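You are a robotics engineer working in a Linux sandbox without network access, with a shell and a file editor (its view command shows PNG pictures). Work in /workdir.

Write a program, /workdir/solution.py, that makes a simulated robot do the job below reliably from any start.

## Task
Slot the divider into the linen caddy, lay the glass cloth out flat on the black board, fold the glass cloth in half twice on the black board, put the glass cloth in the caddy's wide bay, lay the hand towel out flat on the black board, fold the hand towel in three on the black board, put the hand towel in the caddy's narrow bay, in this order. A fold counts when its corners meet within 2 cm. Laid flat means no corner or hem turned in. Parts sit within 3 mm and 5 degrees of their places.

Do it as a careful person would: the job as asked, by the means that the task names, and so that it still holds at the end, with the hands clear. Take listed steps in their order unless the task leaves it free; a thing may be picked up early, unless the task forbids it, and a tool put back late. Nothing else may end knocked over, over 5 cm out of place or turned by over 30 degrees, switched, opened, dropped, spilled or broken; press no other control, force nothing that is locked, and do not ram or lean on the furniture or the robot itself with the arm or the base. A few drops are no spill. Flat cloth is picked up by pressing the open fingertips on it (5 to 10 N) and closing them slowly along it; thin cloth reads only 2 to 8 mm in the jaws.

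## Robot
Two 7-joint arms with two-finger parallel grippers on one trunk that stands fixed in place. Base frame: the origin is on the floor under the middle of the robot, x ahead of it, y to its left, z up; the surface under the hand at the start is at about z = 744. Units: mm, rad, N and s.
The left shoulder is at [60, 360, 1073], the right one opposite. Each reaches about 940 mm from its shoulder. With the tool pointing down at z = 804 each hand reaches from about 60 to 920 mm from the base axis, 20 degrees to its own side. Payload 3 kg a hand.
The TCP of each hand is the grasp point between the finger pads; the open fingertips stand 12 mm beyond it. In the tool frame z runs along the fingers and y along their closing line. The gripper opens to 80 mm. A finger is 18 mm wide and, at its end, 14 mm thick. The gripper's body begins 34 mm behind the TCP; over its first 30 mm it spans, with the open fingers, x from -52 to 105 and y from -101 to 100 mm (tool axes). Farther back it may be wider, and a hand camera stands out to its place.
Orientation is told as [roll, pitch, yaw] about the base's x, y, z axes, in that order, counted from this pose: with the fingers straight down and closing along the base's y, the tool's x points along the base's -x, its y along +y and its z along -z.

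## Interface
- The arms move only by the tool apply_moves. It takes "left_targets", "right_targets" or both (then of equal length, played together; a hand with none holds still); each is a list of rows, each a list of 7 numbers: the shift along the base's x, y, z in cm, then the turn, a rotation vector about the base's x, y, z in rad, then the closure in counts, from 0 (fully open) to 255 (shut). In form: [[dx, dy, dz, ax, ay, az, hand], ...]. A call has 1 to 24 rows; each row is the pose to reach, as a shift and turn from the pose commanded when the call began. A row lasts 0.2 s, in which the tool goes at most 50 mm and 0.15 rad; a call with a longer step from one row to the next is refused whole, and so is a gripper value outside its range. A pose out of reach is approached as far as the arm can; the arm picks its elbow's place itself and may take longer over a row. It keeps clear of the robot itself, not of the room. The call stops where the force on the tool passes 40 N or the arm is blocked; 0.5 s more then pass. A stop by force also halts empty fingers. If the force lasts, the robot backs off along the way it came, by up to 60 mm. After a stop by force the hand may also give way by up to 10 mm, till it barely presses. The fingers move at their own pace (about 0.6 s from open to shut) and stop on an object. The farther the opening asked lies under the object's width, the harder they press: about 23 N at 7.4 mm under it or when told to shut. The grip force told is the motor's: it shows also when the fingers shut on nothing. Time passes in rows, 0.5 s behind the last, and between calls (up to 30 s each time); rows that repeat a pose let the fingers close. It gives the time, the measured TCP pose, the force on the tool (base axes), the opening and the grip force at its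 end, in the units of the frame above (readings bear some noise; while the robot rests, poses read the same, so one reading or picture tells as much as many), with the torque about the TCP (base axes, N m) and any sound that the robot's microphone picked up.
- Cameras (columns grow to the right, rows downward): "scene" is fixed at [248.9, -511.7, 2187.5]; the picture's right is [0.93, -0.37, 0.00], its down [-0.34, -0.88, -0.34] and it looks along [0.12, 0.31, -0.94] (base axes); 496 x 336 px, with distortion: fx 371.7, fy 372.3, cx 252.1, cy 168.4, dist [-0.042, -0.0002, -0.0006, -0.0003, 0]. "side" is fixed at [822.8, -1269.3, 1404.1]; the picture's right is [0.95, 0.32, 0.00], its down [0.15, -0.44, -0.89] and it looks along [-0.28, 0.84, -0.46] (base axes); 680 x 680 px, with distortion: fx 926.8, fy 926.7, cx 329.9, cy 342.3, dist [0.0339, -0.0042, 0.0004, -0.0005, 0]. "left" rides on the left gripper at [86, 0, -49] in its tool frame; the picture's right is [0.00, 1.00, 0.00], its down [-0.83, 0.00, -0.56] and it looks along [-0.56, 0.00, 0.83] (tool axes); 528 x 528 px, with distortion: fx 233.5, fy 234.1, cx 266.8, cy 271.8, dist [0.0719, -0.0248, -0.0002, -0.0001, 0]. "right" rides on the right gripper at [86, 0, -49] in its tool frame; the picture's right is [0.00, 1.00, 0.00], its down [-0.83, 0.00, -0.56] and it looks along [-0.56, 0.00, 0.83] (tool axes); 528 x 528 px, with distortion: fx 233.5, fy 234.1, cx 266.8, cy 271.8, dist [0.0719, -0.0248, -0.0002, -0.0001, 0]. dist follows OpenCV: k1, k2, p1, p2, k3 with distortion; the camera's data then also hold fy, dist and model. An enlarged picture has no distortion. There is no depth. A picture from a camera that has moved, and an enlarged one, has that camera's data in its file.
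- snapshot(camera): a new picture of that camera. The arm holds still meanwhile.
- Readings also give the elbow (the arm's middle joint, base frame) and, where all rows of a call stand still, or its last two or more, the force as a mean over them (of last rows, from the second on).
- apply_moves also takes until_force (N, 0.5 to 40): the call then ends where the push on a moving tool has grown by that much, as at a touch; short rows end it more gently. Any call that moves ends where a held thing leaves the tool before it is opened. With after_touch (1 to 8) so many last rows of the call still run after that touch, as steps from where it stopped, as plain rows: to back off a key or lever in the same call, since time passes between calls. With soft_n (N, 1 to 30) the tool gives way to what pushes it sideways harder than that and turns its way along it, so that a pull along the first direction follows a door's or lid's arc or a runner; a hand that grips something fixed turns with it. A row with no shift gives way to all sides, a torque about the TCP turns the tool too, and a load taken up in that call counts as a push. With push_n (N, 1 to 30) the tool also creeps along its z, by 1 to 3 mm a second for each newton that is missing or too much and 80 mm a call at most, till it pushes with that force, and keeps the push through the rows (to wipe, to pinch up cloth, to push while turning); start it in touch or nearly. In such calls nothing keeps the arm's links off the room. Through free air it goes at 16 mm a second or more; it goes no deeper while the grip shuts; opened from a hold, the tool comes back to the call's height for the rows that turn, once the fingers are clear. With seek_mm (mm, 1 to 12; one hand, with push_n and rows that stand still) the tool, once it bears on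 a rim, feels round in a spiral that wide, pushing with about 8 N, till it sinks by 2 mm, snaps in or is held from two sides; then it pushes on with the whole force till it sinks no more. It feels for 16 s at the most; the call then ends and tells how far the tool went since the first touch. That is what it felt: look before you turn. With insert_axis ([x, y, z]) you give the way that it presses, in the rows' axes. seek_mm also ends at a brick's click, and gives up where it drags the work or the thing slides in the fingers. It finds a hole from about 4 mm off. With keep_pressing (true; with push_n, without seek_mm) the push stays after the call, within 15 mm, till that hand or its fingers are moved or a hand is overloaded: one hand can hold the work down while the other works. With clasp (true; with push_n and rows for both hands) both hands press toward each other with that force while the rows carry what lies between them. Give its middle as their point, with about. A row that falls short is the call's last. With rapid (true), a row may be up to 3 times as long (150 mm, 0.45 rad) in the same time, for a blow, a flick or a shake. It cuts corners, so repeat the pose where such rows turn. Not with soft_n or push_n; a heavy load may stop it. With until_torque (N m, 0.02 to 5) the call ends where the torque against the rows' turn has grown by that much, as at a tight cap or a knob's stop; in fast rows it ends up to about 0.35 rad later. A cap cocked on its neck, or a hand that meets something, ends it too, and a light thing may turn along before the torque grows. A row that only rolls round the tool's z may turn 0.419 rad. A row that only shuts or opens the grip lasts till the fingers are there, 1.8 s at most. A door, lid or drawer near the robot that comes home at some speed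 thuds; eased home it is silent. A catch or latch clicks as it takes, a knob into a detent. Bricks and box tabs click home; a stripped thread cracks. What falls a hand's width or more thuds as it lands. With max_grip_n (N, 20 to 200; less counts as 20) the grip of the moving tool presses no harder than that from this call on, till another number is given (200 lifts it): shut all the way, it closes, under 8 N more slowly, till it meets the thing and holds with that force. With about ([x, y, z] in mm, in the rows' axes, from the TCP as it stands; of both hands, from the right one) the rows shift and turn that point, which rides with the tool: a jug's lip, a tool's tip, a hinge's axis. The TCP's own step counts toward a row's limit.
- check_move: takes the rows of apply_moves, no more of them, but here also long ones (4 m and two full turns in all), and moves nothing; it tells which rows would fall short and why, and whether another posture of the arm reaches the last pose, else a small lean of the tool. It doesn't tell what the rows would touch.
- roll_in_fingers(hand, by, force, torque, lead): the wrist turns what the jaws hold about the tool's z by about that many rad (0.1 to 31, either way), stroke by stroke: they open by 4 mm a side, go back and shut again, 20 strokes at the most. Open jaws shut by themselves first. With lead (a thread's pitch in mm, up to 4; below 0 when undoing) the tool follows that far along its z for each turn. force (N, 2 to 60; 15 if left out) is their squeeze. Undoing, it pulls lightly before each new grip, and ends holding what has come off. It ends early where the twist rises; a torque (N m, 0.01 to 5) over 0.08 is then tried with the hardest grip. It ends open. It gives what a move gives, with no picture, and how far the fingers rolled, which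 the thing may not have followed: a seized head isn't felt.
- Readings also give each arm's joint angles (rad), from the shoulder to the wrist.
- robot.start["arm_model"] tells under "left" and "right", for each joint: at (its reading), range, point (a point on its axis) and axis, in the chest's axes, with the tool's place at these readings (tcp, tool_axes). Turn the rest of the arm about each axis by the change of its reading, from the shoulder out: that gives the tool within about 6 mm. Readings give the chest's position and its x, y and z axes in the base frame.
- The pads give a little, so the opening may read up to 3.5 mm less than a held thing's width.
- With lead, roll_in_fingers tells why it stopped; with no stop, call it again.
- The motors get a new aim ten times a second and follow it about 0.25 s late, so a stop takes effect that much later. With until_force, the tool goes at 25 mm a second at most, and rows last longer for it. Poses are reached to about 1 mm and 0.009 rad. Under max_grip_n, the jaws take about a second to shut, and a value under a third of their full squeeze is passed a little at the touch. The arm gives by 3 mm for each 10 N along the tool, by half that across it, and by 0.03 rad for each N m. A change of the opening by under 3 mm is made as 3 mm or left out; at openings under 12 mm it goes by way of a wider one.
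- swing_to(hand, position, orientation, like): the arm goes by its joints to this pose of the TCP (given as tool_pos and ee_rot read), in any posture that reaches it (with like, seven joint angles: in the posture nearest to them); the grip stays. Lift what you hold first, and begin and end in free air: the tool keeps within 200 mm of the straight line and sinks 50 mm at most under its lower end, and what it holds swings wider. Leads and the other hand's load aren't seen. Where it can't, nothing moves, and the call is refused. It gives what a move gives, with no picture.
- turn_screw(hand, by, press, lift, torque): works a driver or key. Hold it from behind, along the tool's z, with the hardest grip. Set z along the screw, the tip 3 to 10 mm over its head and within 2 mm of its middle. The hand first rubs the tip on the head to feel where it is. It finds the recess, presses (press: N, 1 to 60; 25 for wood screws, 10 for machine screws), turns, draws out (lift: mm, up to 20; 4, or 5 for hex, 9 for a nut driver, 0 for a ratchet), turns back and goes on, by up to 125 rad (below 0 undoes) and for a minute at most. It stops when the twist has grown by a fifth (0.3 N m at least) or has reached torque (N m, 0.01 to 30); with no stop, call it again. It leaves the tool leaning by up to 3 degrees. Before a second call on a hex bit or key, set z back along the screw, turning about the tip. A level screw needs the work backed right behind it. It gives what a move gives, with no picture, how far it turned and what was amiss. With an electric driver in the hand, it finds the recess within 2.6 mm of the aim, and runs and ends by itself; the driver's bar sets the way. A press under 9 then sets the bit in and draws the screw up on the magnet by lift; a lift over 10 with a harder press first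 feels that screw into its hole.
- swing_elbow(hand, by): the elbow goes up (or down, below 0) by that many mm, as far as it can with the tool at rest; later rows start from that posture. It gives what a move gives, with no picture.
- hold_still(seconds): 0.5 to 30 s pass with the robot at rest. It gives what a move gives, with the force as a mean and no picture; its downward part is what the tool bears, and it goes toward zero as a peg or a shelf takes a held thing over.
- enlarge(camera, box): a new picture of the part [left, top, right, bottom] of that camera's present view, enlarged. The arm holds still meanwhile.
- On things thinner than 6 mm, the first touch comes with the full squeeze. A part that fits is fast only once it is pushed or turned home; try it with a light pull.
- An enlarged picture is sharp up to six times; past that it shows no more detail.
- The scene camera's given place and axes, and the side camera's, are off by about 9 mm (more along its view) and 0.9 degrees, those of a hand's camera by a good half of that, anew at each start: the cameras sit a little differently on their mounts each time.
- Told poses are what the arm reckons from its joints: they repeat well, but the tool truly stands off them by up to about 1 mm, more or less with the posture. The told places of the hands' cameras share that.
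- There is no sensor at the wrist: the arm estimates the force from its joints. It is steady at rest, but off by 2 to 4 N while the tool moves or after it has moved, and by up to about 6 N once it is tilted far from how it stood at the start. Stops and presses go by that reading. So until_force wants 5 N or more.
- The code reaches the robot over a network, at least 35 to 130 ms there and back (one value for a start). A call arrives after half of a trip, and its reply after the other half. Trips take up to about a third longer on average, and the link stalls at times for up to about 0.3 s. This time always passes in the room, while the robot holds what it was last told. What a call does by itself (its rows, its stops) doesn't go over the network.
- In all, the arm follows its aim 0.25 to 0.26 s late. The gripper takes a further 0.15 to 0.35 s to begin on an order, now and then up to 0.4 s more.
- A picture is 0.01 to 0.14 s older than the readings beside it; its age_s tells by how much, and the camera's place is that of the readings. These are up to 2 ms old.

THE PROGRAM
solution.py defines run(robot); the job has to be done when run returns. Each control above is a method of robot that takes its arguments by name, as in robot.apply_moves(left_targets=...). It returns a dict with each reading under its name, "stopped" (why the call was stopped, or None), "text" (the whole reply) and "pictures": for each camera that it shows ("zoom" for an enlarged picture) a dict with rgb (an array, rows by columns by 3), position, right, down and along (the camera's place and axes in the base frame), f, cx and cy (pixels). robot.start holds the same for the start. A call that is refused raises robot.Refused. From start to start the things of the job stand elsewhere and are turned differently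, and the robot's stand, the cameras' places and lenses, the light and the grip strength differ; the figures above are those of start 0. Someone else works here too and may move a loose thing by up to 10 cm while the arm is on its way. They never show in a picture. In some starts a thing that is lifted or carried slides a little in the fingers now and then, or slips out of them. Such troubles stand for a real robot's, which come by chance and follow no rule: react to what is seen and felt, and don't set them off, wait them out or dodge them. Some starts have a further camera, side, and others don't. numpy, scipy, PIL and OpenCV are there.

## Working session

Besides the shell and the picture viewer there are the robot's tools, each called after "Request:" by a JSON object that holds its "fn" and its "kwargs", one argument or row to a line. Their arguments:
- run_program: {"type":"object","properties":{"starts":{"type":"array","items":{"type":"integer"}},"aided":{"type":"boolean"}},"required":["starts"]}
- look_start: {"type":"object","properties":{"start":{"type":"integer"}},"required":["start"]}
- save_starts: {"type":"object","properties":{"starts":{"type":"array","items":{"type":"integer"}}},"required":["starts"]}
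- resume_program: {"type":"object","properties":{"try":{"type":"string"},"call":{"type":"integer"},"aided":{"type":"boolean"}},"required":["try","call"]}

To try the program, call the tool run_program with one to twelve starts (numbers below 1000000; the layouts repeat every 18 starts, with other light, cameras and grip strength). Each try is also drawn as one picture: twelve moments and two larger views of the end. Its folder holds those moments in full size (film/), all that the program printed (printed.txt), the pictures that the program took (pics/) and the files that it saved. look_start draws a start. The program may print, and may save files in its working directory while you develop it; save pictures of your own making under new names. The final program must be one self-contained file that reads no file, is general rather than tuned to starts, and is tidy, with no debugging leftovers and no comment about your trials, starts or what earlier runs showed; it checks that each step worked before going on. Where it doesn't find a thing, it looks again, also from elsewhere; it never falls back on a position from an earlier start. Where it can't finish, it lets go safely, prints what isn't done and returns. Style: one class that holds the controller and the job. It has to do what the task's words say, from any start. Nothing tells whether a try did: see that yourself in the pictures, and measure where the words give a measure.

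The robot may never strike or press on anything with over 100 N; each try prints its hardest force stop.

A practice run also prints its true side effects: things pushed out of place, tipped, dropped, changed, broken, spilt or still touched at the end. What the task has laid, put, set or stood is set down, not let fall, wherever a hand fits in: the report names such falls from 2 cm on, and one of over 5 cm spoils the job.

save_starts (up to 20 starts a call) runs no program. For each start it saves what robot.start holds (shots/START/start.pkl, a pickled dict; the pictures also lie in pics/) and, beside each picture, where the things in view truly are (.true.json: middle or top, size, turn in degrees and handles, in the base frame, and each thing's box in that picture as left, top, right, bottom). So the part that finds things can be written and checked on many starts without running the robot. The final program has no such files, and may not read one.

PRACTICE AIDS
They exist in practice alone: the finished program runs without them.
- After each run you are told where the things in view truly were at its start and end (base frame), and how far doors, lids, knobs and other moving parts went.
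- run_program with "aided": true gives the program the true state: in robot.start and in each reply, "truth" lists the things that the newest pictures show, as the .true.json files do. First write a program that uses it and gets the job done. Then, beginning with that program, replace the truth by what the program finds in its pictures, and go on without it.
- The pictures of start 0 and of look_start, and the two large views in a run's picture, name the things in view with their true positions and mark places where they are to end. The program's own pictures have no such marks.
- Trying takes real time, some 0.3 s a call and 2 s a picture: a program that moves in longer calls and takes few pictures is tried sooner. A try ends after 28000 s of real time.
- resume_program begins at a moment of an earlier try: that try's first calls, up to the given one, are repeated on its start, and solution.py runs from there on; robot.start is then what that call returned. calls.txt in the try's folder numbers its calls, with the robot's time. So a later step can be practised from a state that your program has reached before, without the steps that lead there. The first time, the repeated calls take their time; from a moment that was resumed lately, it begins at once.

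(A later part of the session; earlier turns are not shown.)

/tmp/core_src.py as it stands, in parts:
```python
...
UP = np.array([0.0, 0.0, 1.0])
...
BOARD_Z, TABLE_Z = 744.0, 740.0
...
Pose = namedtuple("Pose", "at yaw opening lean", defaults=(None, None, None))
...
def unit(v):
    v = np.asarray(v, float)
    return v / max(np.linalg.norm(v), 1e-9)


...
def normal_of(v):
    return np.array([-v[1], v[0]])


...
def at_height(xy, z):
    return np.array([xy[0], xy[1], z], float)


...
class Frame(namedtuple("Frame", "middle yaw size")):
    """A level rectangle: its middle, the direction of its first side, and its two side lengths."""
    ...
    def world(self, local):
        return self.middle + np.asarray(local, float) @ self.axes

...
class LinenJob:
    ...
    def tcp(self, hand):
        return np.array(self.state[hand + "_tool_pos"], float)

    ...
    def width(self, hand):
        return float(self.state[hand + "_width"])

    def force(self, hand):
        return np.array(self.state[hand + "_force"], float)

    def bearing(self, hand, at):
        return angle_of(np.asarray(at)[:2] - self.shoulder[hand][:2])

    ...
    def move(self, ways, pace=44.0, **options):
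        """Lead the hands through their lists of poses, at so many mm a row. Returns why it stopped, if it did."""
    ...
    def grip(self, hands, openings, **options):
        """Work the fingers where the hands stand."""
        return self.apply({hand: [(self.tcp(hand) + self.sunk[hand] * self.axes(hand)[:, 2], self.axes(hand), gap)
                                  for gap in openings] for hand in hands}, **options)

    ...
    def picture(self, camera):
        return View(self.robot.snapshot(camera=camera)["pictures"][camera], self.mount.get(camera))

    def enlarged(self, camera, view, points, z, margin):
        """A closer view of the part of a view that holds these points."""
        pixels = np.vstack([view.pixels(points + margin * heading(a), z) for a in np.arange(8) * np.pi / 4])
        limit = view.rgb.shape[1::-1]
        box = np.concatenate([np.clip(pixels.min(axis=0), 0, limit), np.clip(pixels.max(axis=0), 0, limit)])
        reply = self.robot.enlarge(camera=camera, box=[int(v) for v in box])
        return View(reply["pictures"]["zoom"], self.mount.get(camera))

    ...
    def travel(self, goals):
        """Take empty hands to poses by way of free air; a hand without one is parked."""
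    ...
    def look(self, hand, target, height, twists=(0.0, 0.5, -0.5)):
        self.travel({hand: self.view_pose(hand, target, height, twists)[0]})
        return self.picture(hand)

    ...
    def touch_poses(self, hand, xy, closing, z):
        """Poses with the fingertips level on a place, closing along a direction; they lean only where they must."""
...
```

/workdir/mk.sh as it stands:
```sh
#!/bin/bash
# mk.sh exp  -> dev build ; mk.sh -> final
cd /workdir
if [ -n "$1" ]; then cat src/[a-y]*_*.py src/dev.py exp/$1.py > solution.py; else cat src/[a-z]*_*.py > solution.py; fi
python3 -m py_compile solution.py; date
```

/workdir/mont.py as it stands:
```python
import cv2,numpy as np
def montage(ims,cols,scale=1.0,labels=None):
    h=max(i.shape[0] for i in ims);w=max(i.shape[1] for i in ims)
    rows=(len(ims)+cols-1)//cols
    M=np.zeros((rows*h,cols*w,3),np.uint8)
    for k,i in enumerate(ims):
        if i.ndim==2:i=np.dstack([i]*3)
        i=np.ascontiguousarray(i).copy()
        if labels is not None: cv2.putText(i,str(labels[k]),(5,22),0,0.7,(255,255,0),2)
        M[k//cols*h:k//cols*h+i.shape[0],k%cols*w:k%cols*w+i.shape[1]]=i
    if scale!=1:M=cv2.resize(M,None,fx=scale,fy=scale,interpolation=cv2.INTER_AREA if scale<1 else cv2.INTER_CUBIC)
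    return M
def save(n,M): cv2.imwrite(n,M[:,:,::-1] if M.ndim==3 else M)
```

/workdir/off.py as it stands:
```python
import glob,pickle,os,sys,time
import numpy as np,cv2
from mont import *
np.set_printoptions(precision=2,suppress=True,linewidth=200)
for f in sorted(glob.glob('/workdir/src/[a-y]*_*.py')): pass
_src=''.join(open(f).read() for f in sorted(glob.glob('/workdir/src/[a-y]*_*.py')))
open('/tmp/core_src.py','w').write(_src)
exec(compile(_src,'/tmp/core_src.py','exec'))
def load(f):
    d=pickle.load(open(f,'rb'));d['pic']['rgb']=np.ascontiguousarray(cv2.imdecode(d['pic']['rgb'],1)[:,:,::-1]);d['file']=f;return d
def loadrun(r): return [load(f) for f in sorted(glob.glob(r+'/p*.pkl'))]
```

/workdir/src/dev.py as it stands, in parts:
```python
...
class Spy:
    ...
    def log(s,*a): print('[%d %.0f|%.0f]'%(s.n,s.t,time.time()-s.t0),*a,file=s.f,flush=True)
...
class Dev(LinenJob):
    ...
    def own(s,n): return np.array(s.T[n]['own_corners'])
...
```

View /workdir/view/b.png

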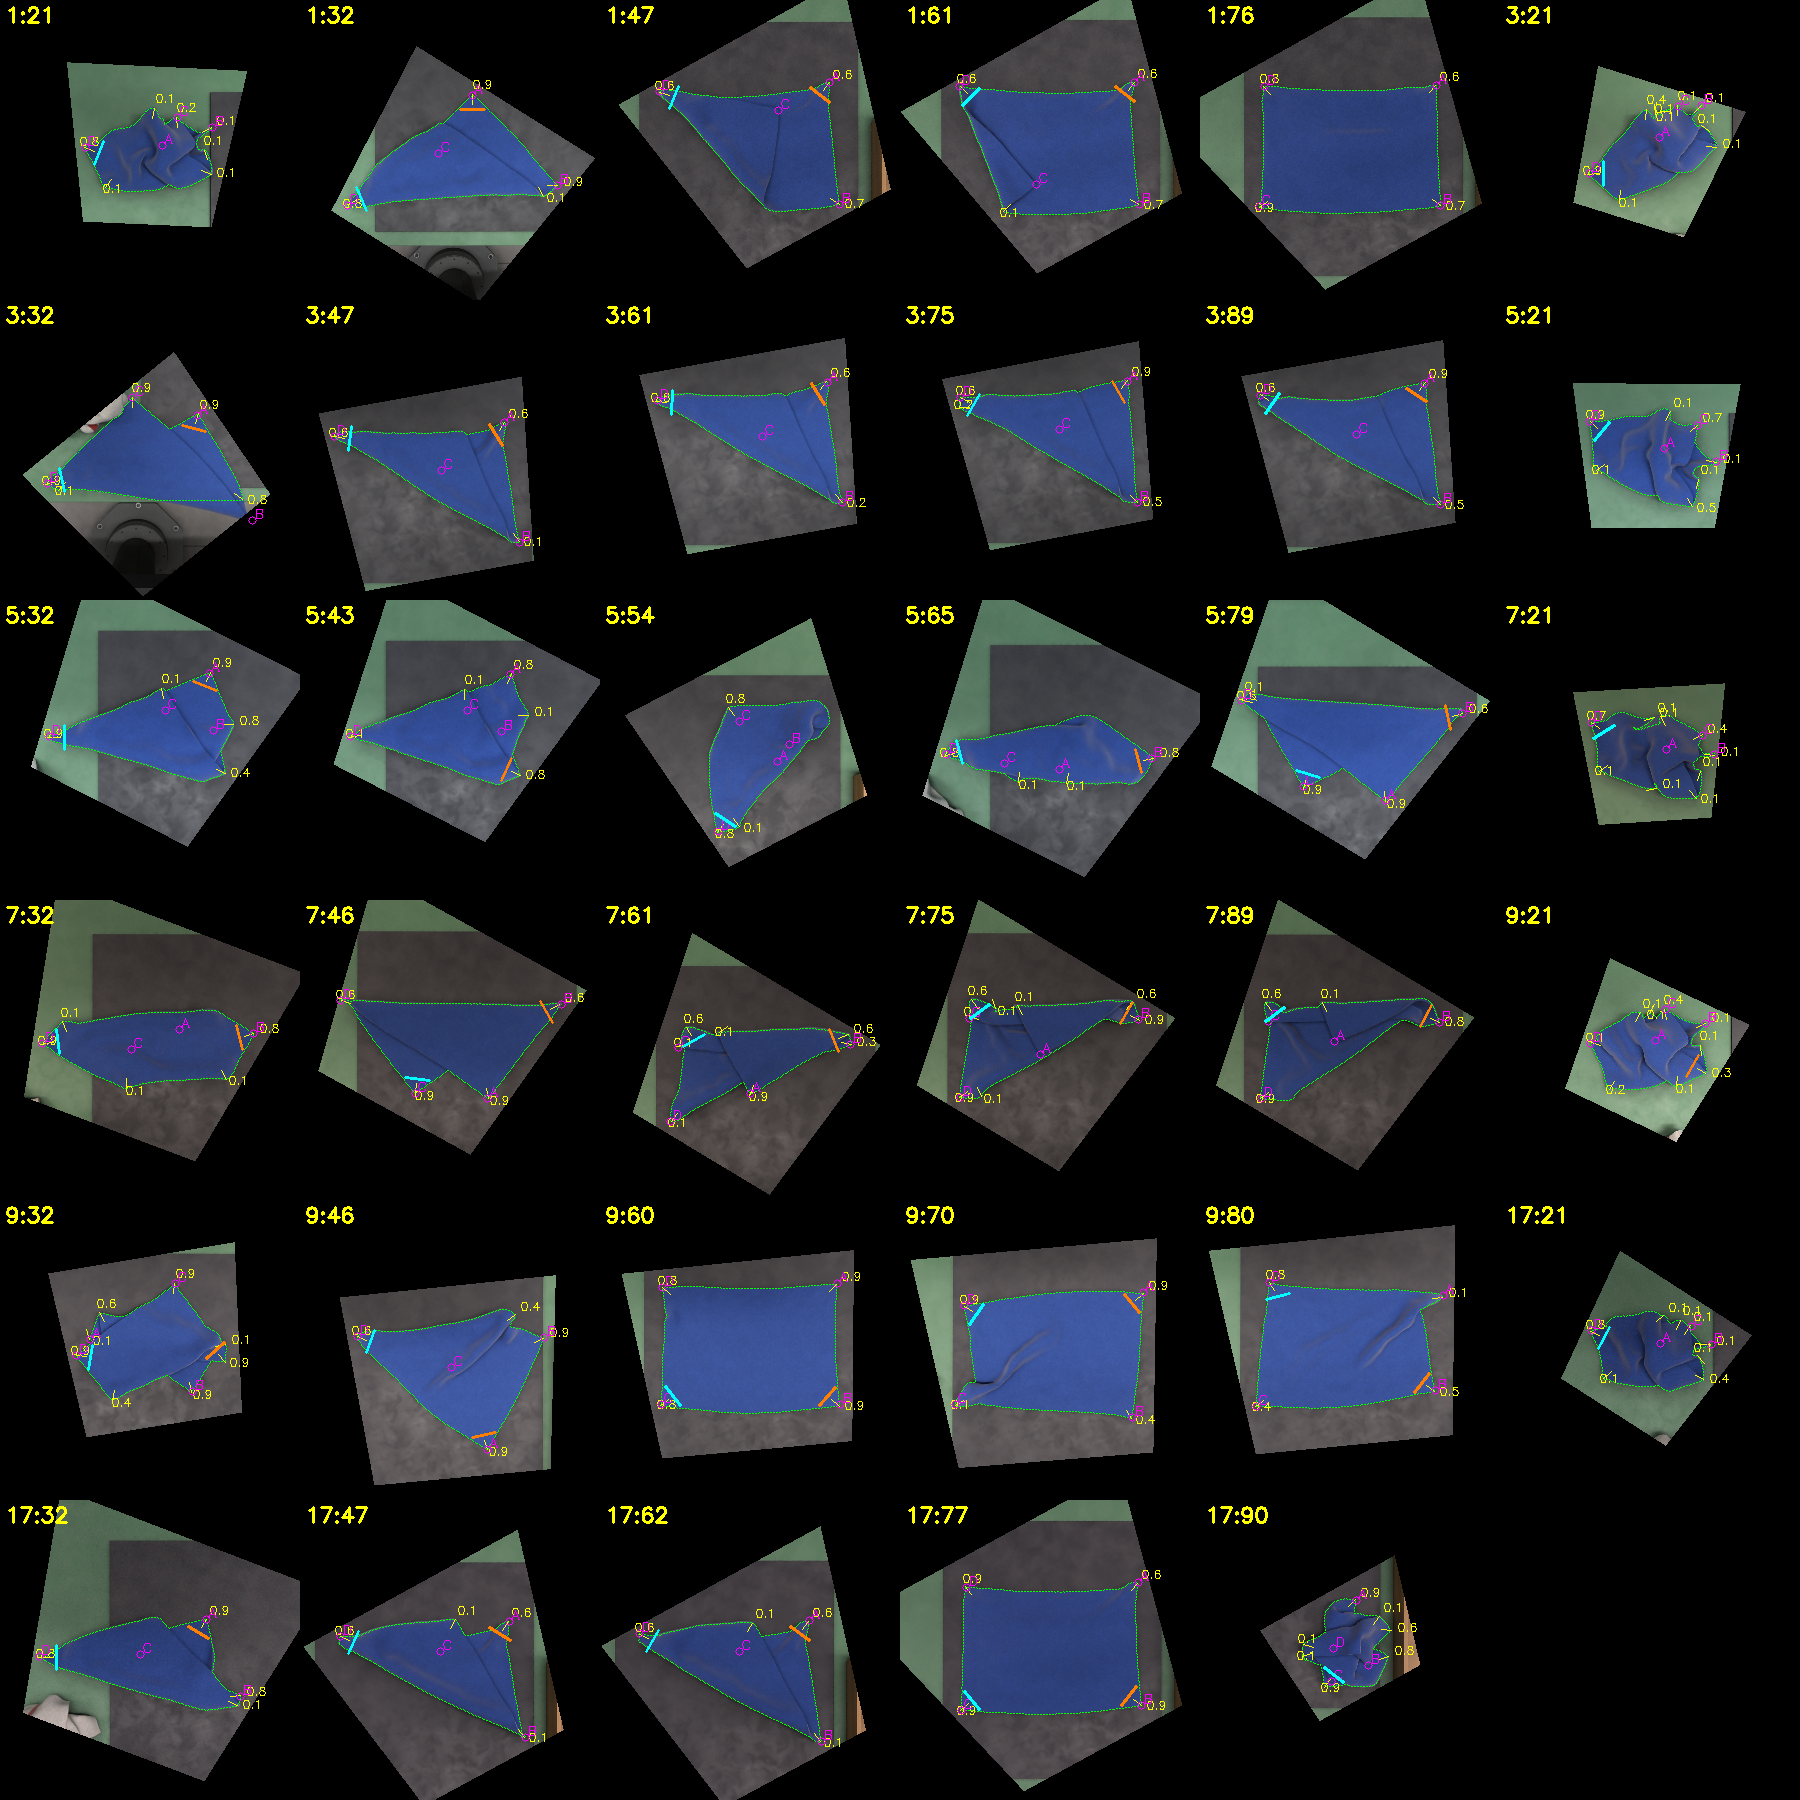

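View /workdir/view/a.png

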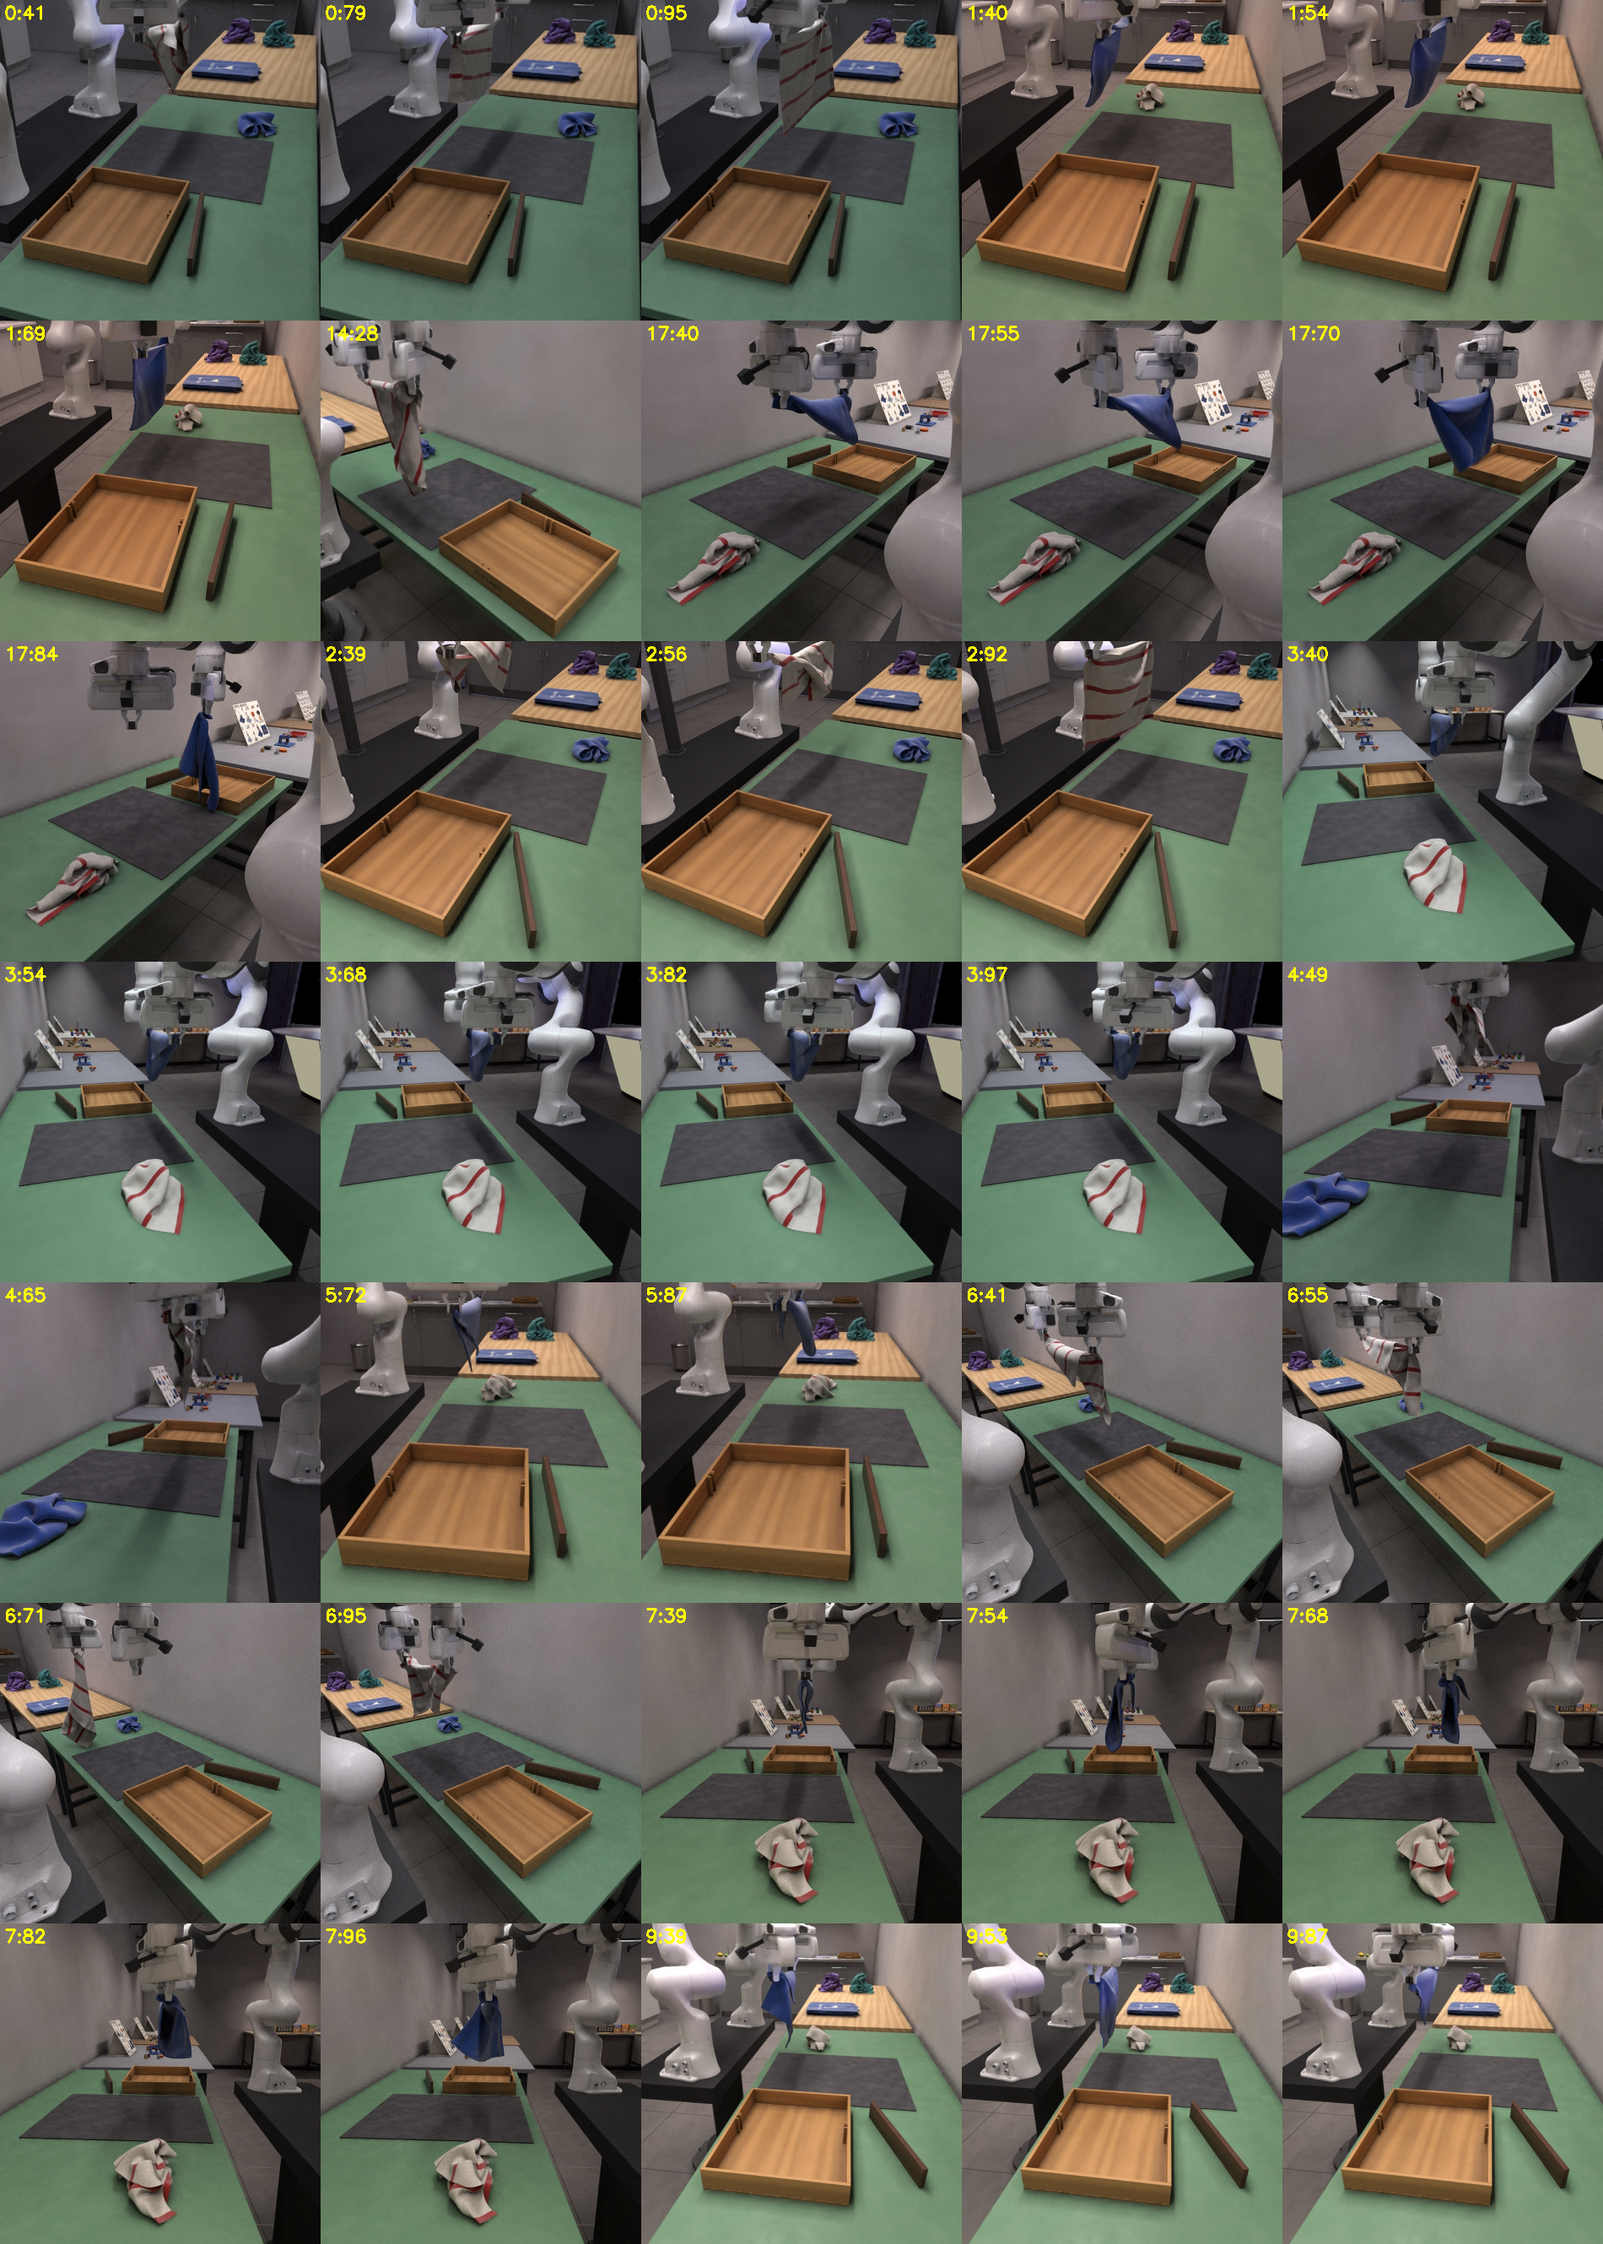

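```bash
cd /workdir; cat > calls.py <<'EOF'
import re,ast,glob,numpy as np
def calls(run):
    out=[]
    for blk in open(run+'/texts.txt').read().split('\n# '):
        L=blk.lstrip('# ').split('\n');h=L[0].split(' ',2);d=dict(n=int(h[0]),name=h[1],text=blk)
        try:d['args']=ast.literal_eval(re.sub(r'np\.\w+\(([^)]*)\)',r'\1',h[2].strip()))
        except Exception:d['args']={}
        for l in L[1:]:
            l=l.strip()
            if l.startswith('T '):
                k=l.index('[');d[l[2:k].strip()]=np.array(ast.literal_eval(l[k:]));continue
            if ': ' in l:
                k,v=l.split(': ',1)
                try:d[k]=np.array(ast.literal_eval(v))
                except Exception:d[k]=v
        d['stop']='stopped in' in blk
        out.append(d)
    return out
EOF
cat > t3.py <<'EOF'
from calls import *
np.set_printoptions(precision=1,suppress=True,linewidth=200)
for run in sorted(glob.glob('runs/006*')):
    C=[c for c in calls(run) if c['name']=='apply_moves']
    for i,c in enumerate(C):
        if 'push_n' in c['args']:
            for h in('left','right'):
                if h+'_targets' in c['args']:
                    e=C[i+1] if c['stop'] else c
                    nx=C[i+2] if c['stop'] else C[i+1]
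                    if e[h+'_width']<2.2 or nx[h+'_width']<1 or c['stop']:
                        print(run[14:],c['n'],h[0],'z0 %.1f f0 %.1f | z %.1f f %.1f w %.1f'%(C[i-1][h+'_tool_pos'][2],C[i-1][h+'_force'][2],c[h+'_tool_pos'][2],c[h+'_force'][2],c[h+'_width']),'dt %.1f'%(c['time_s']-C[i-1]['time_s']),re.findall(r'row \d+ \(\w',c['text']) if c['stop'] else '','-> w',e[h+'_width'],nx[h+'_width'],'rot',c[h+'_ee_rot'])
EOF
python3 t3.py; grep -A22 '^# 87 ' runs/006_start4/texts.txt | cut -c1-400
```

```text
0 53 l z0 767.4 f0 1.0 | z 757.9 f 2.7 w 30.8 dt 2.7 ['row 8 (r'] -> w 0.0 0.0 rot [-0.  -0.  -0.3]
0 53 r z0 766.4 f0 1.0 | z 755.5 f 1.3 w 32.0 dt 2.7 ['row 8 (r'] -> w 3.2 3.2 rot [0.  0.  1.3]
1 35 l z0 762.4 f0 -0.1 | z 752.4 f -1.0 w 6.6 dt 4.8 ['row 11 (l'] -> w 5.0 5.0 rot [ 0.   0.  -1.2]
1 35 r z0 766.8 f0 0.9 | z 760.2 f 1.7 w 6.6 dt 4.8 ['row 11 (l'] -> w 4.6 4.6 rot [-0.   0.  -3.1]
1 64 l z0 766.0 f0 -0.8 | z 759.3 f 0.4 w 24.8 dt 2.9 ['row 9 (r'] -> w 3.0 3.0 rot [ 0.   0.  -2.4]
1 64 r z0 766.2 f0 -0.1 | z 756.4 f 0.5 w 15.8 dt 2.9 ['row 9 (r'] -> w 6.6 6.6 rot [ 0.   0.  -0.7]
14 24 l z0 762.3 f0 1.8 | z 754.1 f 7.7 w 1.7 dt 9.3  -> w 1.7 1.7 rot [ 0.  -0.  -0.9]
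14 40 r z0 767.5 f0 1.7 | z 758.2 f 7.1 w 0.0 dt 8.2  -> w 0.0 0.0 rot [ 0.  -0.   0.2]
17 35 l z0 764.0 f0 -0.1 | z 752.5 f -0.9 w 14.7 dt 3.5 ['row 10 (l'] -> w 11.5 11.5 rot [-0.   0.  -1.6]
17 35 r z0 767.9 f0 -0.2 | z 760.6 f 1.6 w 23.5 dt 3.5 ['row 10 (l'] -> w 6.1 6.1 rot [-0.   0.1  2.6]
17 50 l z0 763.7 f0 0.0 | z 756.3 f -0.6 w 22.5 dt 3.6 ['row 9 (l'] -> w 4.2 4.2 rot [ 0.  0. -2.]
17 50 r z0 764.4 f0 -1.4 | z 759.7 f 0.3 w 21.6 dt 3.6 ['row 9 (l'] -> w 6.9 6.9 rot [ 0.   0.  -0.6]
17 65 l z0 765.2 f0 0.5 | z 756.8 f -1.3 w 45.8 dt 2.2 ['row 7 (l'] -> w 3.8 3.8 rot [-0.   0.  -2.1]
17 65 r z0 765.6 f0 -0.9 | z 759.3 f -0.1 w 40.3 dt 2.2 ['row 7 (l'] -> w 5.2 5.2 rot [-0.   0.   2.5]
2 51 l z0 768.2 f0 -0.5 | z 758.0 f 2.2 w 23.2 dt 7.8 ['row 9 (r'] -> w 2.7 2.7 rot [-0.  -0.  -0.3]
2 51 r z0 768.1 f0 0.5 | z 756.7 f 2.3 w 14.3 dt 7.8 ['row 9 (r'] -> w 2.7 2.7 rot [ 0.  -0.1  2. ]
2 66 l z0 767.2 f0 1.0 | z 758.7 f 2.7 w 40.5 dt 2.3 ['row 7 (r'] -> w 1.9 0.0 rot [-0.  -0.  -0.1]
2 66 r z0 767.9 f0 0.3 | z 756.2 f 0.5 w 42.9 dt 2.3 ['row 7 (r'] -> w 2.7 2.7 rot [-0.  -0.   1.4]
3 35 l z0 762.4 f0 1.9 | z 752.5 f 1.4 w 7.1 dt 7.3 ['row 11 (l'] -> w 4.4 4.4 rot [-0.   0.  -1.4]
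3 35 r z0 767.7 f0 0.5 | z 759.9 f 4.6 w 6.7 dt 7.3 ['row 11 (l'] -> w 6.7 4.4 rot [ 0.   0.  -0.3]
3 92 l z0 767.8 f0 0.9 | z 756.5 f 2.1 w 11.5 dt 4.4 ['row 11 (l'] -> w 5.0 5.0 rot [ 0.   0.  -2.2]
3 92 r z0 766.8 f0 0.4 | z 760.0 f 2.8 w 6.9 dt 4.4 ['row 11 (l'] -> w 4.4 4.2 rot [-0.  -0.   2.5]
4 24 l z0 762.6 f0 1.0 | z 754.5 f 6.3 w 0.0 dt 9.7  -> w 0.0 0.0 rot [ 0.  -0.  -1.3]
4 77 r z0 766.0 f0 2.7 | z 758.1 f 6.9 w 0.0 dt 10.0  -> w 0.0 0.0 rot [ 0.  -0.   0.8]
4 87 r z0 769.8 f0 2.3 | z 762.5 f 3.4 w 0.0 dt 3.4  -> w 0.0 0.0 rot [ 0.  -0.   0.7]
5 35 l z0 762.8 f0 0.3 | z 752.4 f 1.3 w 31.2 dt 7.5 ['row 9 (l'] -> w 31.2 0.0 rot [-0.   0.  -1.6]
5 35 r z0 767.3 f0 1.8 | z 760.4 f 3.2 w 24.2 dt 7.5 ['row 9 (l'] -> w 14.4 6.7 rot [ 0.  -0.  -0.4]
5 82 l z0 765.7 f0 -0.8 | z 759.9 f 2.1 w 30.2 dt 2.5 ['row 8 (r'] -> w 4.6 4.6 rot [ 0.  -0.  -0.3]
5 82 r z0 765.5 f0 0.8 | z 756.7 f 0.7 w 36.2 dt 2.5 ['row 8 (r'] -> w 4.1 4.1 rot [0.  0.  1.8]
6 37 l z0 761.5 f0 1.8 | z 753.9 f 7.0 w 1.9 dt 9.4  -> w 1.9 1.9 rot [-0. -0. -1.]
6 67 r z0 764.7 f0 1.7 | z 758.7 f 7.6 w 1.8 dt 8.9  -> w 1.8 1.6 rot [-0.   0.   2.1]
7 49 l z0 767.5 f0 0.5 | z 760.2 f 2.7 w 16.1 dt 4.1 ['row 10 (r'] -> w 7.4 7.2 rot [ 0.  -0.  -0.1]
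7 49 r z0 766.5 f0 1.3 | z 756.2 f 1.6 w 15.8 dt 4.1 ['row 10 (r'] -> w 6.5 6.5 rot [0.  0.  2.1]
8 35 r z0 769.7 f0 1.2 | z 758.3 f 7.3 w 0.0 dt 5.0  -> w 0.0 0.0 rot [-0.   0.  -1.3]
9 63 r z0 767.3 f0 1.3 | z 759.8 f 6.6 w 8.5 dt 9.4  -> w 8.5 0.0 rot [-0.   0.1  0.9]
9 73 l z0 767.6 f0 2.1 | z 760.3 f 6.9 w 6.8 dt 10.8  -> w 6.8 0.0 rot [ 0.  -0.  -2.2]
# 87 apply_moves {'push_n': 7.0, 'right_targets': (13, [0.0, 0.0, 0.0, 0.0, 0.0, 0.0, 255.0])} 
 time_s: 177.3
left_tool_pos: [352.8, 633.5, 1079.8]
left_ee_rot: [0.002, 0.007, 0.004]
left_force: [0.1, -0.7, 0.9]
left_mean force: [0.09, -0.65, 0.96]
left_ft_torque: [-0.05, 0.17, -0.01]
left_width: 80.0
left_finger_force: 0.0
left_joint angles: [-0.665, -0.456, -0.077, 2.51, -0.045, 1.091, -0.709]
left_elbow: [4.9, 325.0, 1393.1]
right_tool_pos: [477.6, -199.7, 762.5]
right_ee_rot: [0.001, -0.003, 0.658]
right_force: [0.0, -0.9, 3.4]
right_mean force: [-0.13, -1.03, 2.9]
right_ft_torque: [0.05, 0.03, 0.1]
right_width: 0.0
right_finger_force: 34.4
right_joint angles: [-1.819, -0.639, 2.36, 2.429, 1.127, 0.485, -1.084]
right_elbow: [174.0, -146.2, 1291.9]
right joints allow a turn about the tool's z of: [3.142, -2.967]
chest position: [0.1, 0.1, 1073.1]
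chest axes: [[1.0, 0.0, 0.0], [0.0, 1.0, 0.0], [0.0, 0.0, 1.0]]
```

```bash
cd /workdir; cat > t4.py <<'EOF'
from calls import *
np.set_printoptions(precision=0,suppress=True,linewidth=200)
for name in('glass cloth','hand towel'):
    D=[]
    for run in sorted(glob.glob('runs/006*')):
        for c in calls(run):
            if name in c:
                P=c[name];d=lambda i,j:np.linalg.norm(P[i]-P[j])
                D.append((d(0,1),d(2,3),d(1,2),d(0,3),d(0,2),d(1,3),P[:,2].max()))
    D=np.unique(np.array(D),axis=0)
    for lo,t in((D[:,6]<775,'lying'),(D[:,6]>=775,'hanging')):
        print(name,t)
        for k in range(6):print('  ',np.sort(D[lo,k])[::-1][:8])
EOF
python3 t4.py; tail -n 3 runs/006_start0/texts.txt; ls runs/006_start0/film; python3 - <<'EOF'
from off import *
a=load('runs/006_start5/p0079.pkl')['pic']['rgb'];b=load('runs/006_start2/p0063.pkl')['pic']['rgb'];print(a.shape,b.shape)
save('view/a.png',montage([np.clip(a*1.5,0,255).astype(np.uint8),b],2))
EOF
```

```text
glass cloth lying
   [299. 299. 299. 298. 295. 294. 290. 289.]
   [313. 311. 311. 303. 299. 298. 298. 291.]
   [431. 425. 425. 425. 425. 423. 420. 420.]
   [425. 423. 417. 417. 417. 417. 410. 400.]
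   [528. 528. 528. 526. 524. 524. 500. 498.]
   [514. 498. 485. 484. 484. 464. 464. 463.]
glass cloth hanging
   [293. 286. 285. 284. 284. 284. 278. 277.]
   [313. 310. 310. 310. 305. 305. 305. 305.]
   [433. 432. 426. 426. 425. 423. 423. 423.]
   [432. 431. 429. 429. 428. 428. 428. 427.]
   [522. 522. 521. 519. 518. 517. 517. 517.]
   [520. 519. 515. 498. 493. 492. 491. 490.]
hand towel lying
   [250. 250. 250. 249. 249. 249. 243. 243.]
   [247. 245. 243. 242. 242. 242. 242. 240.]
   [358. 357. 357. 356. 356. 355. 355. 354.]
   [360. 359. 358. 358. 358. 351. 348. 348.]
   [436. 431. 430. 429. 428. 427. 427. 426.]
   [453. 446. 431. 431. 430. 430. 429. 428.]
hand towel hanging
   [250. 250. 248. 242. 241. 240. 239. 238.]
   [247. 247. 238. 238. 238. 236. 236. 236.]
   [359. 359. 357. 357. 357. 356. 354. 354.]
   [359. 358. 358. 358. 358. 357. 355. 355.]
   [430. 423. 423. 421. 421. 416. 415. 400.]
   [461. 461. 452. 451. 451. 444. 443. 441.]
stops so far: 1, the hardest at 40 N
T glass cloth [[436.0, -165.0, 745.0], [682.0, -172.0, 755.0], [673.0, 237.0, 766.0], [487.0, 249.0, 741.0]]
T hand towel [[729.0, 361.0, 743.0], [747.0, 269.0, 770.0], [781.0, 346.0, 762.0], [716.0, 499.0, 747.0]]
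00_0s.png
01_15s.png
02_28s.png
03_45s.png
04_65s.png
05_80s.png
06_97s.png
07_108s.png
08_132s.png
09_162s.png
10_180s.png
11_206s.png
(528, 528, 3) (528, 528, 3)
```

View /workdir/view/a.png

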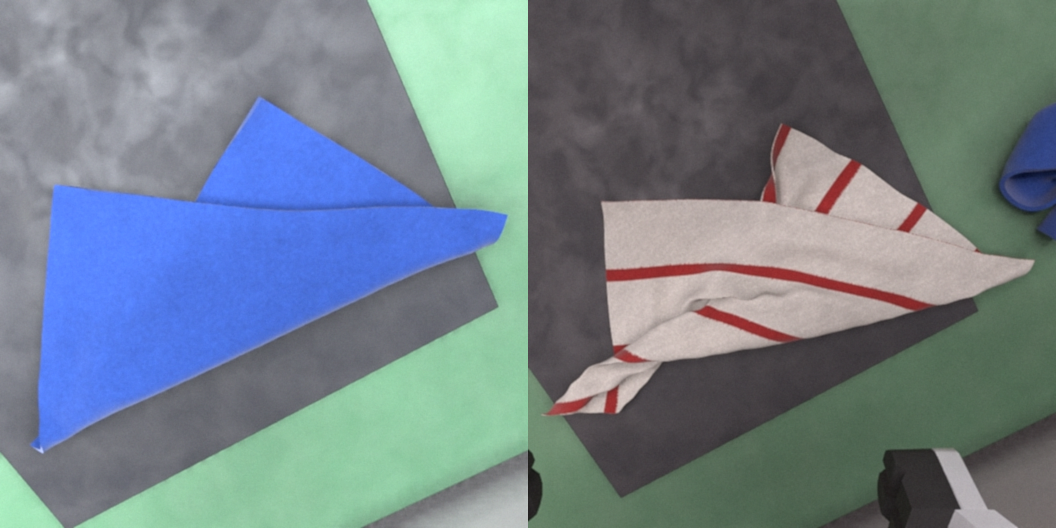

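```bash
cd /workdir; cat > exp/e5.py <<'EOF'
import os
class Exp(Dev):
    cur='hand towel'
    def shot(s,tag,at):
        s.log(tag,s.tcp('right'),s.width('right'),s.force('right'))
        v=s.picture('side') if not hasattr(s,'sv') else s.sv
        s.sv=v
        s.enlarged('side',v,np.array([at[:2]]),790,170)
        s.log('   ',s.own(s.cur).astype(int).tolist())
    def fold1(s,i,j,k,l,mode,opening,depth,frac):
        P=s.own(s.cur)[:,:2];a=(P[i]+P[j])/2;b=(P[k]+P[l])/2
        d=normal_of(unit(P[i]-P[j]));d*=np.sign(d@(b-a));h='right'
        xy=a+depth*d
        closing=d if mode=='across' else normal_of(d)
        pose=min(s.touch_poses(h,xy,closing,BOARD_Z+3.5),key=lambda p:abs(p.yaw-s.bearing(h,xy)))._replace(opening=opening)
        s.travel({h:pose._replace(at=pose.at+70*UP)})
        s.move({h:[pose._replace(at=pose.at+15*UP),pose._replace(at=pose.at+3*UP)]},30.)
        push=6.5+s.force(h)[2]
        s.grip([h],[opening]*4+[opening*.75,opening*.5,0],push_n=float(push))
        s.shot('pinched',xy)
        T=frac  # travel of the hem
        F=T/2
        reach=F-(depth+(opening/2 if mode=='across' else 9))
        end=a+d*(T-depth-(opening/2 if mode=='across' else 0))
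        crest=a+d*F
        way=[Pose(at_height(xy+(crest-xy)*.35,756+reach*.75)),Pose(at_height(crest,756+reach*1.0))]
        s.move({h:way},20.)
        s.shot('top',crest)
        s.move({h:[Pose(at_height(crest+(end-crest)*.7,756+reach*.7)),Pose(at_height(end,756+20))]},20.)
        s.shot('down',crest)
        s.grip([h],[20.,50.])
        s.shot('open',crest)
        s.move({h:[Pose(s.tcp(h)+at_height(20*d,25)),Pose(s.tcp(h)+at_height(25*d,110))]})
        s.shot('off',crest)
        s.look('right',crest,400);s.log('   ',s.own(s.cur).astype(int).tolist(),s.T[s.cur])
    def main(s):
        s.board=Frame(np.array([675.,-22]),0.,np.array([520.,440]));s.caddy=Frame(s.board.world((-95,-433)),0.,np.array([306.,374]));s.table=Frame(s.board.world((55,-58)),0.,np.array([690.,1400]))
        s.picture('scene');s.log(s.T[s.cur])
        s.fold1(0,1,2,3,'across',40.,26.,228.)
        s.fold1(2,3,0,1,'along',40.,13.,222.)
EOF
./mk.sh e5
```

```text
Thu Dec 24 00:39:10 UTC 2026
```

Request:
{"fn": "resume_program", "kwargs": {
  "try": "006_start1",
  "call": 76,
  "aided": true
}}

```text
start 1: the program ran to its end; ended at 142 s after 1 calls; force stops 2, the hardest at 40 N; side effects: none; picture: runs/007_start1/film.png
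truly, at the start (base frame, mm): divider middle [819.0, -449.0, 766.0], turned -4.0 degrees; glass cloth middle [584.0, 359.0, 769.0], its own corners [[599.0, 344.0, 741.0], [591.0, 248.0, 748.0], [627.0, 354.0, 741.0], [517.0, 497.0, 741.0]], 17% lying open; black board top [675.0, -22.0, 744.0], turned -90.0 degrees; caddy's wide bay top [580.0, -536.0, 746.0], turned -90.0 degrees; hand towel middle [802.0, 304.0, 761.0], its own corners [[829.0, 296.0, 743.0], [851.0, 204.0, 771.0], [877.0, 267.0, 758.0], [822.0, 449.0, 749.0]], 32% lying open; caddy's narrow bay top [580.0, -351.0, 746.0], turned -90.0 degrees; linen caddy middle [580.0, -455.0, 767.0], turned -90.0 degrees
truly, at the end (base frame, mm): divider middle [819.0, -449.0, 766.0], turned -4.0 degrees; glass cloth middle [584.0, 359.0, 769.0], its own corners [[599.0, 344.0, 741.0], [591.0, 248.0, 748.0], [627.0, 354.0, 741.0], [517.0, 497.0, 741.0]], 17% lying open; black board top [675.0, -22.0, 744.0], turned -90.0 degrees; caddy's wide bay top [580.0, -536.0, 746.0], turned -90.0 degrees; hand towel middle [668.0, -17.0, 747.0], its own corners [[795.0, -187.0, 748.0], [556.0, -195.0, 752.0], [554.0, 160.0, 757.0], [793.0, 156.0, 747.0]], 97% lying open; caddy's narrow bay top [580.0, -351.0, 746.0], turned -90.0 degrees
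```

```bash
cd /workdir; cat runs/007_start1/log.txt; cat runs/007_start1/printed.txt | tail
```

```text
[1 142|1] {'name': 'hand towel', 'centre': [668.0, -17.0, 747.0], 'corners': [[554.0, 160.0, 757.0], [556.0, -195.0, 752.0], [795.0, -187.0, 748.0], [793.0, 156.0, 747.0]], 'top_z': 757.0, 'own_corners': [[795.0, -187.0, 748.0], [556.0, -195.0, 752.0], [554.0, 160.0, 757.0], [793.0, 156.0, 747.0]], 'lies_open': 0.97}
[1 142|1] EXC Traceback (most recent call last):
  File "solution.py", line 1009, in run
    try: j.main()
         ~~~~~~^^
  File "solution.py", line 1050, in main
    s.fold1(0,1,2,3,'across',40.,26.,228.)
    ~~~~~~~^^^^^^^^^^^^^^^^^^^^^^^^^^^^^^^
  File "solution.py", line 1026, in fold1
    pose=min(s.touch_poses(h,xy,closing,BOARD_Z+3.5),key=lambda p:abs(p.yaw-s.bearing(h,xy)))._replace(opening=opening)
         ~~~^^^^^^^^^^^^^^^^^^^^^^^^^^^^^^^^^^^^^^^^^^^^^^^^^^^^^^^^^^^^^^^^^^^^^^^^^^^^^^^^^
ValueError: min() iterable argument is empty

[1 142|1] END
```

```bash
cd /workdir; sed -i "s/s.fold1(0,1,2,3,'across'/s.fold1(2,3,0,1,'across'/; s/s.fold1(2,3,0,1,'along'/s.fold1(0,1,2,3,'along'/" exp/e5.py; ./mk.sh e5
```

```text
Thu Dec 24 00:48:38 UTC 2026
```

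Request:
{"fn": "resume_program", "kwargs": {
  "try": "006_start1",
  "call": 76,
  "aided": true
}}

```text
start 1: the program ran to its end; ended at 174 s after 30 calls; force stops 0; side effects: none; picture: runs/008_start1/film.png
truly, at the start (base frame, mm): divider middle [819.0, -449.0, 766.0], turned -4.0 degrees; glass cloth middle [584.0, 359.0, 769.0], its own corners [[599.0, 344.0, 741.0], [591.0, 248.0, 748.0], [627.0, 354.0, 741.0], [517.0, 497.0, 741.0]], 17% lying open; black board top [675.0, -22.0, 744.0], turned -90.0 degrees; caddy's wide bay top [580.0, -536.0, 746.0], turned -90.0 degrees; hand towel middle [802.0, 304.0, 761.0], its own corners [[829.0, 296.0, 743.0], [851.0, 204.0, 771.0], [877.0, 267.0, 758.0], [822.0, 449.0, 749.0]], 32% lying open; caddy's narrow bay top [580.0, -351.0, 746.0], turned -90.0 degrees; linen caddy middle [580.0, -455.0, 767.0], turned -90.0 degrees
truly, at the end (base frame, mm): divider middle [819.0, -449.0, 766.0], turned -4.0 degrees; glass cloth middle [584.0, 359.0, 769.0], its own corners [[599.0, 344.0, 741.0], [591.0, 248.0, 748.0], [627.0, 354.0, 741.0], [517.0, 497.0, 741.0]], 17% lying open; black board top [675.0, -22.0, 744.0], turned -90.0 degrees; caddy's wide bay top [580.0, -536.0, 746.0], turned -90.0 degrees; hand towel middle [689.0, 8.0, 761.0], its own corners [[730.0, -59.0, 750.0], [668.0, -64.0, 758.0], [635.0, 87.0, 755.0], [759.0, 77.0, 747.0]], 30% lying open; caddy's narrow bay top [580.0, -351.0, 746.0], turned -90.0 degrees
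```

```bash
cd /workdir; cat runs/008_start1/log.txt | cut -c1-200; cat > pv.py <<'EOF'
from off import *
# pv.py cols size cam(s) run [lo hi]: raw pictures
ims=[];lab=[]
S=int(sys.argv[2]);lo,hi=(int(sys.argv[5]),int(sys.argv[6])) if len(sys.argv)>5 else (0,9999)
for run in sorted(glob.glob('runs/'+sys.argv[4])):
    for f in sorted(glob.glob(run+'/p*.pkl')):
        if not lo<=int(f[-8:-4])<=hi:continue
        p=load(f)
        if p['cam'] not in sys.argv[3]:continue
        im=p['pic']['rgb'];im=np.clip(im*(110/im.mean()),0,255).astype(np.uint8)
        ims.append(cv2.resize(im,None,fx=S/max(im.shape),fy=S/max(im.shape),interpolation=cv2.INTER_AREA));lab.append(run.split('start')[-1]+':'+f[-8:-4].lstrip('0'))
save('view/a.png',montage(ims,int(sys.argv[1]),1,lab));print(len(ims))
EOF
python3 pv.py 6 320 side,right 008_start1 3 999
```

```text
[1 142|1] {'name': 'hand towel', 'centre': [668.0, -17.0, 747.0], 'corners': [[554.0, 160.0, 757.0], [556.0, -195.0, 752.0], [795.0, -187.0, 748.0], [793.0, 156.0, 747.0]], 'top_z': 757.0, 'own_corner
[4 149|19] pinched [674. 132. 760.] 4.3 [-1.8 -0.9  5.6]
[6 149|23]     [[793, -184, 747], [553, -183, 752], [560, 173, 755], [791, 167, 747]]
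[7 151|30] top [669.9  43.9 822.1] 4.3 [ 0.4 -0.6  0.2]
[8 151|32]     [[793, -184, 747], [553, -184, 752], [631, 112, 747], [725, 110, 747]]
[9 153|38] down [671.7 -23.7 775.9] 4.3 [-0.8  2.   2. ]
[10 153|40]     [[793, -185, 747], [553, -184, 752], [629, 76, 763], [721, 68, 758]]
[11 154|45] open [671.  -24.1 776. ] 50.2 [-0.1  2.4  1.6]
[12 154|47]     [[793, -185, 747], [553, -184, 752], [628, 77, 761], [723, 69, 753]]
[13 156|50] off [670.5 -49.  886.1] 50.2 [3.1 0.7 0.9]
[14 156|52]     [[793, -185, 747], [553, -184, 752], [628, 77, 761], [723, 69, 753]]
[16 157|55]     [[793, -185, 747], [553, -184, 752], [628, 77, 761], [723, 69, 753]] {'name': 'hand towel', 'centre': [669.0, -40.0, 752.0], 'corners': [[549.0, 53.0, 752.0], [553.0, -184.0, 752.0], [
[19 163|71] pinched [ 674.5 -170.8  760. ] 4.3 [2.1 0.  6.9]
[20 163|73]     [[776, -191, 747], [573, -191, 752], [624, 76, 761], [724, 69, 752]]
[21 166|83] top [672.  -73.7 843.7] 4.3 [ 2.3 -0.2  0.5]
[22 166|85]     [[683, -125, 747], [660, -103, 747], [624, 76, 760], [726, 69, 752]]
[23 168|95] down [675.2  23.9 779.2] 4.3 [-0.2 -2.2  7. ]
[24 168|97]     [[716, -57, 753], [661, -59, 756], [619, 88, 752], [737, 79, 752]]
[25 170|109] open [675.4  24.5 781.7] 49.8 [1.5 0.6 2.1]
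[26 170|110]     [[732, -58, 755], [670, -60, 757], [635, 86, 753], [756, 78, 750]]
[27 172|115] off [674.4  49.6 886.1] 49.8 [-0.2 -0.5 -0.4]
[28 172|116]     [[730, -59, 750], [668, -64, 758], [635, 87, 756], [759, 77, 747]]
[30 174|121]     [[730, -59, 750], [668, -64, 758], [635, 87, 755], [759, 77, 747]] {'name': 'hand towel', 'centre': [689.0, 8.0, 761.0], 'corners': [[573.0, -46.0, 762.0], [802.0, -39.0, 747.0], [809
[30 174|121] END
13
```

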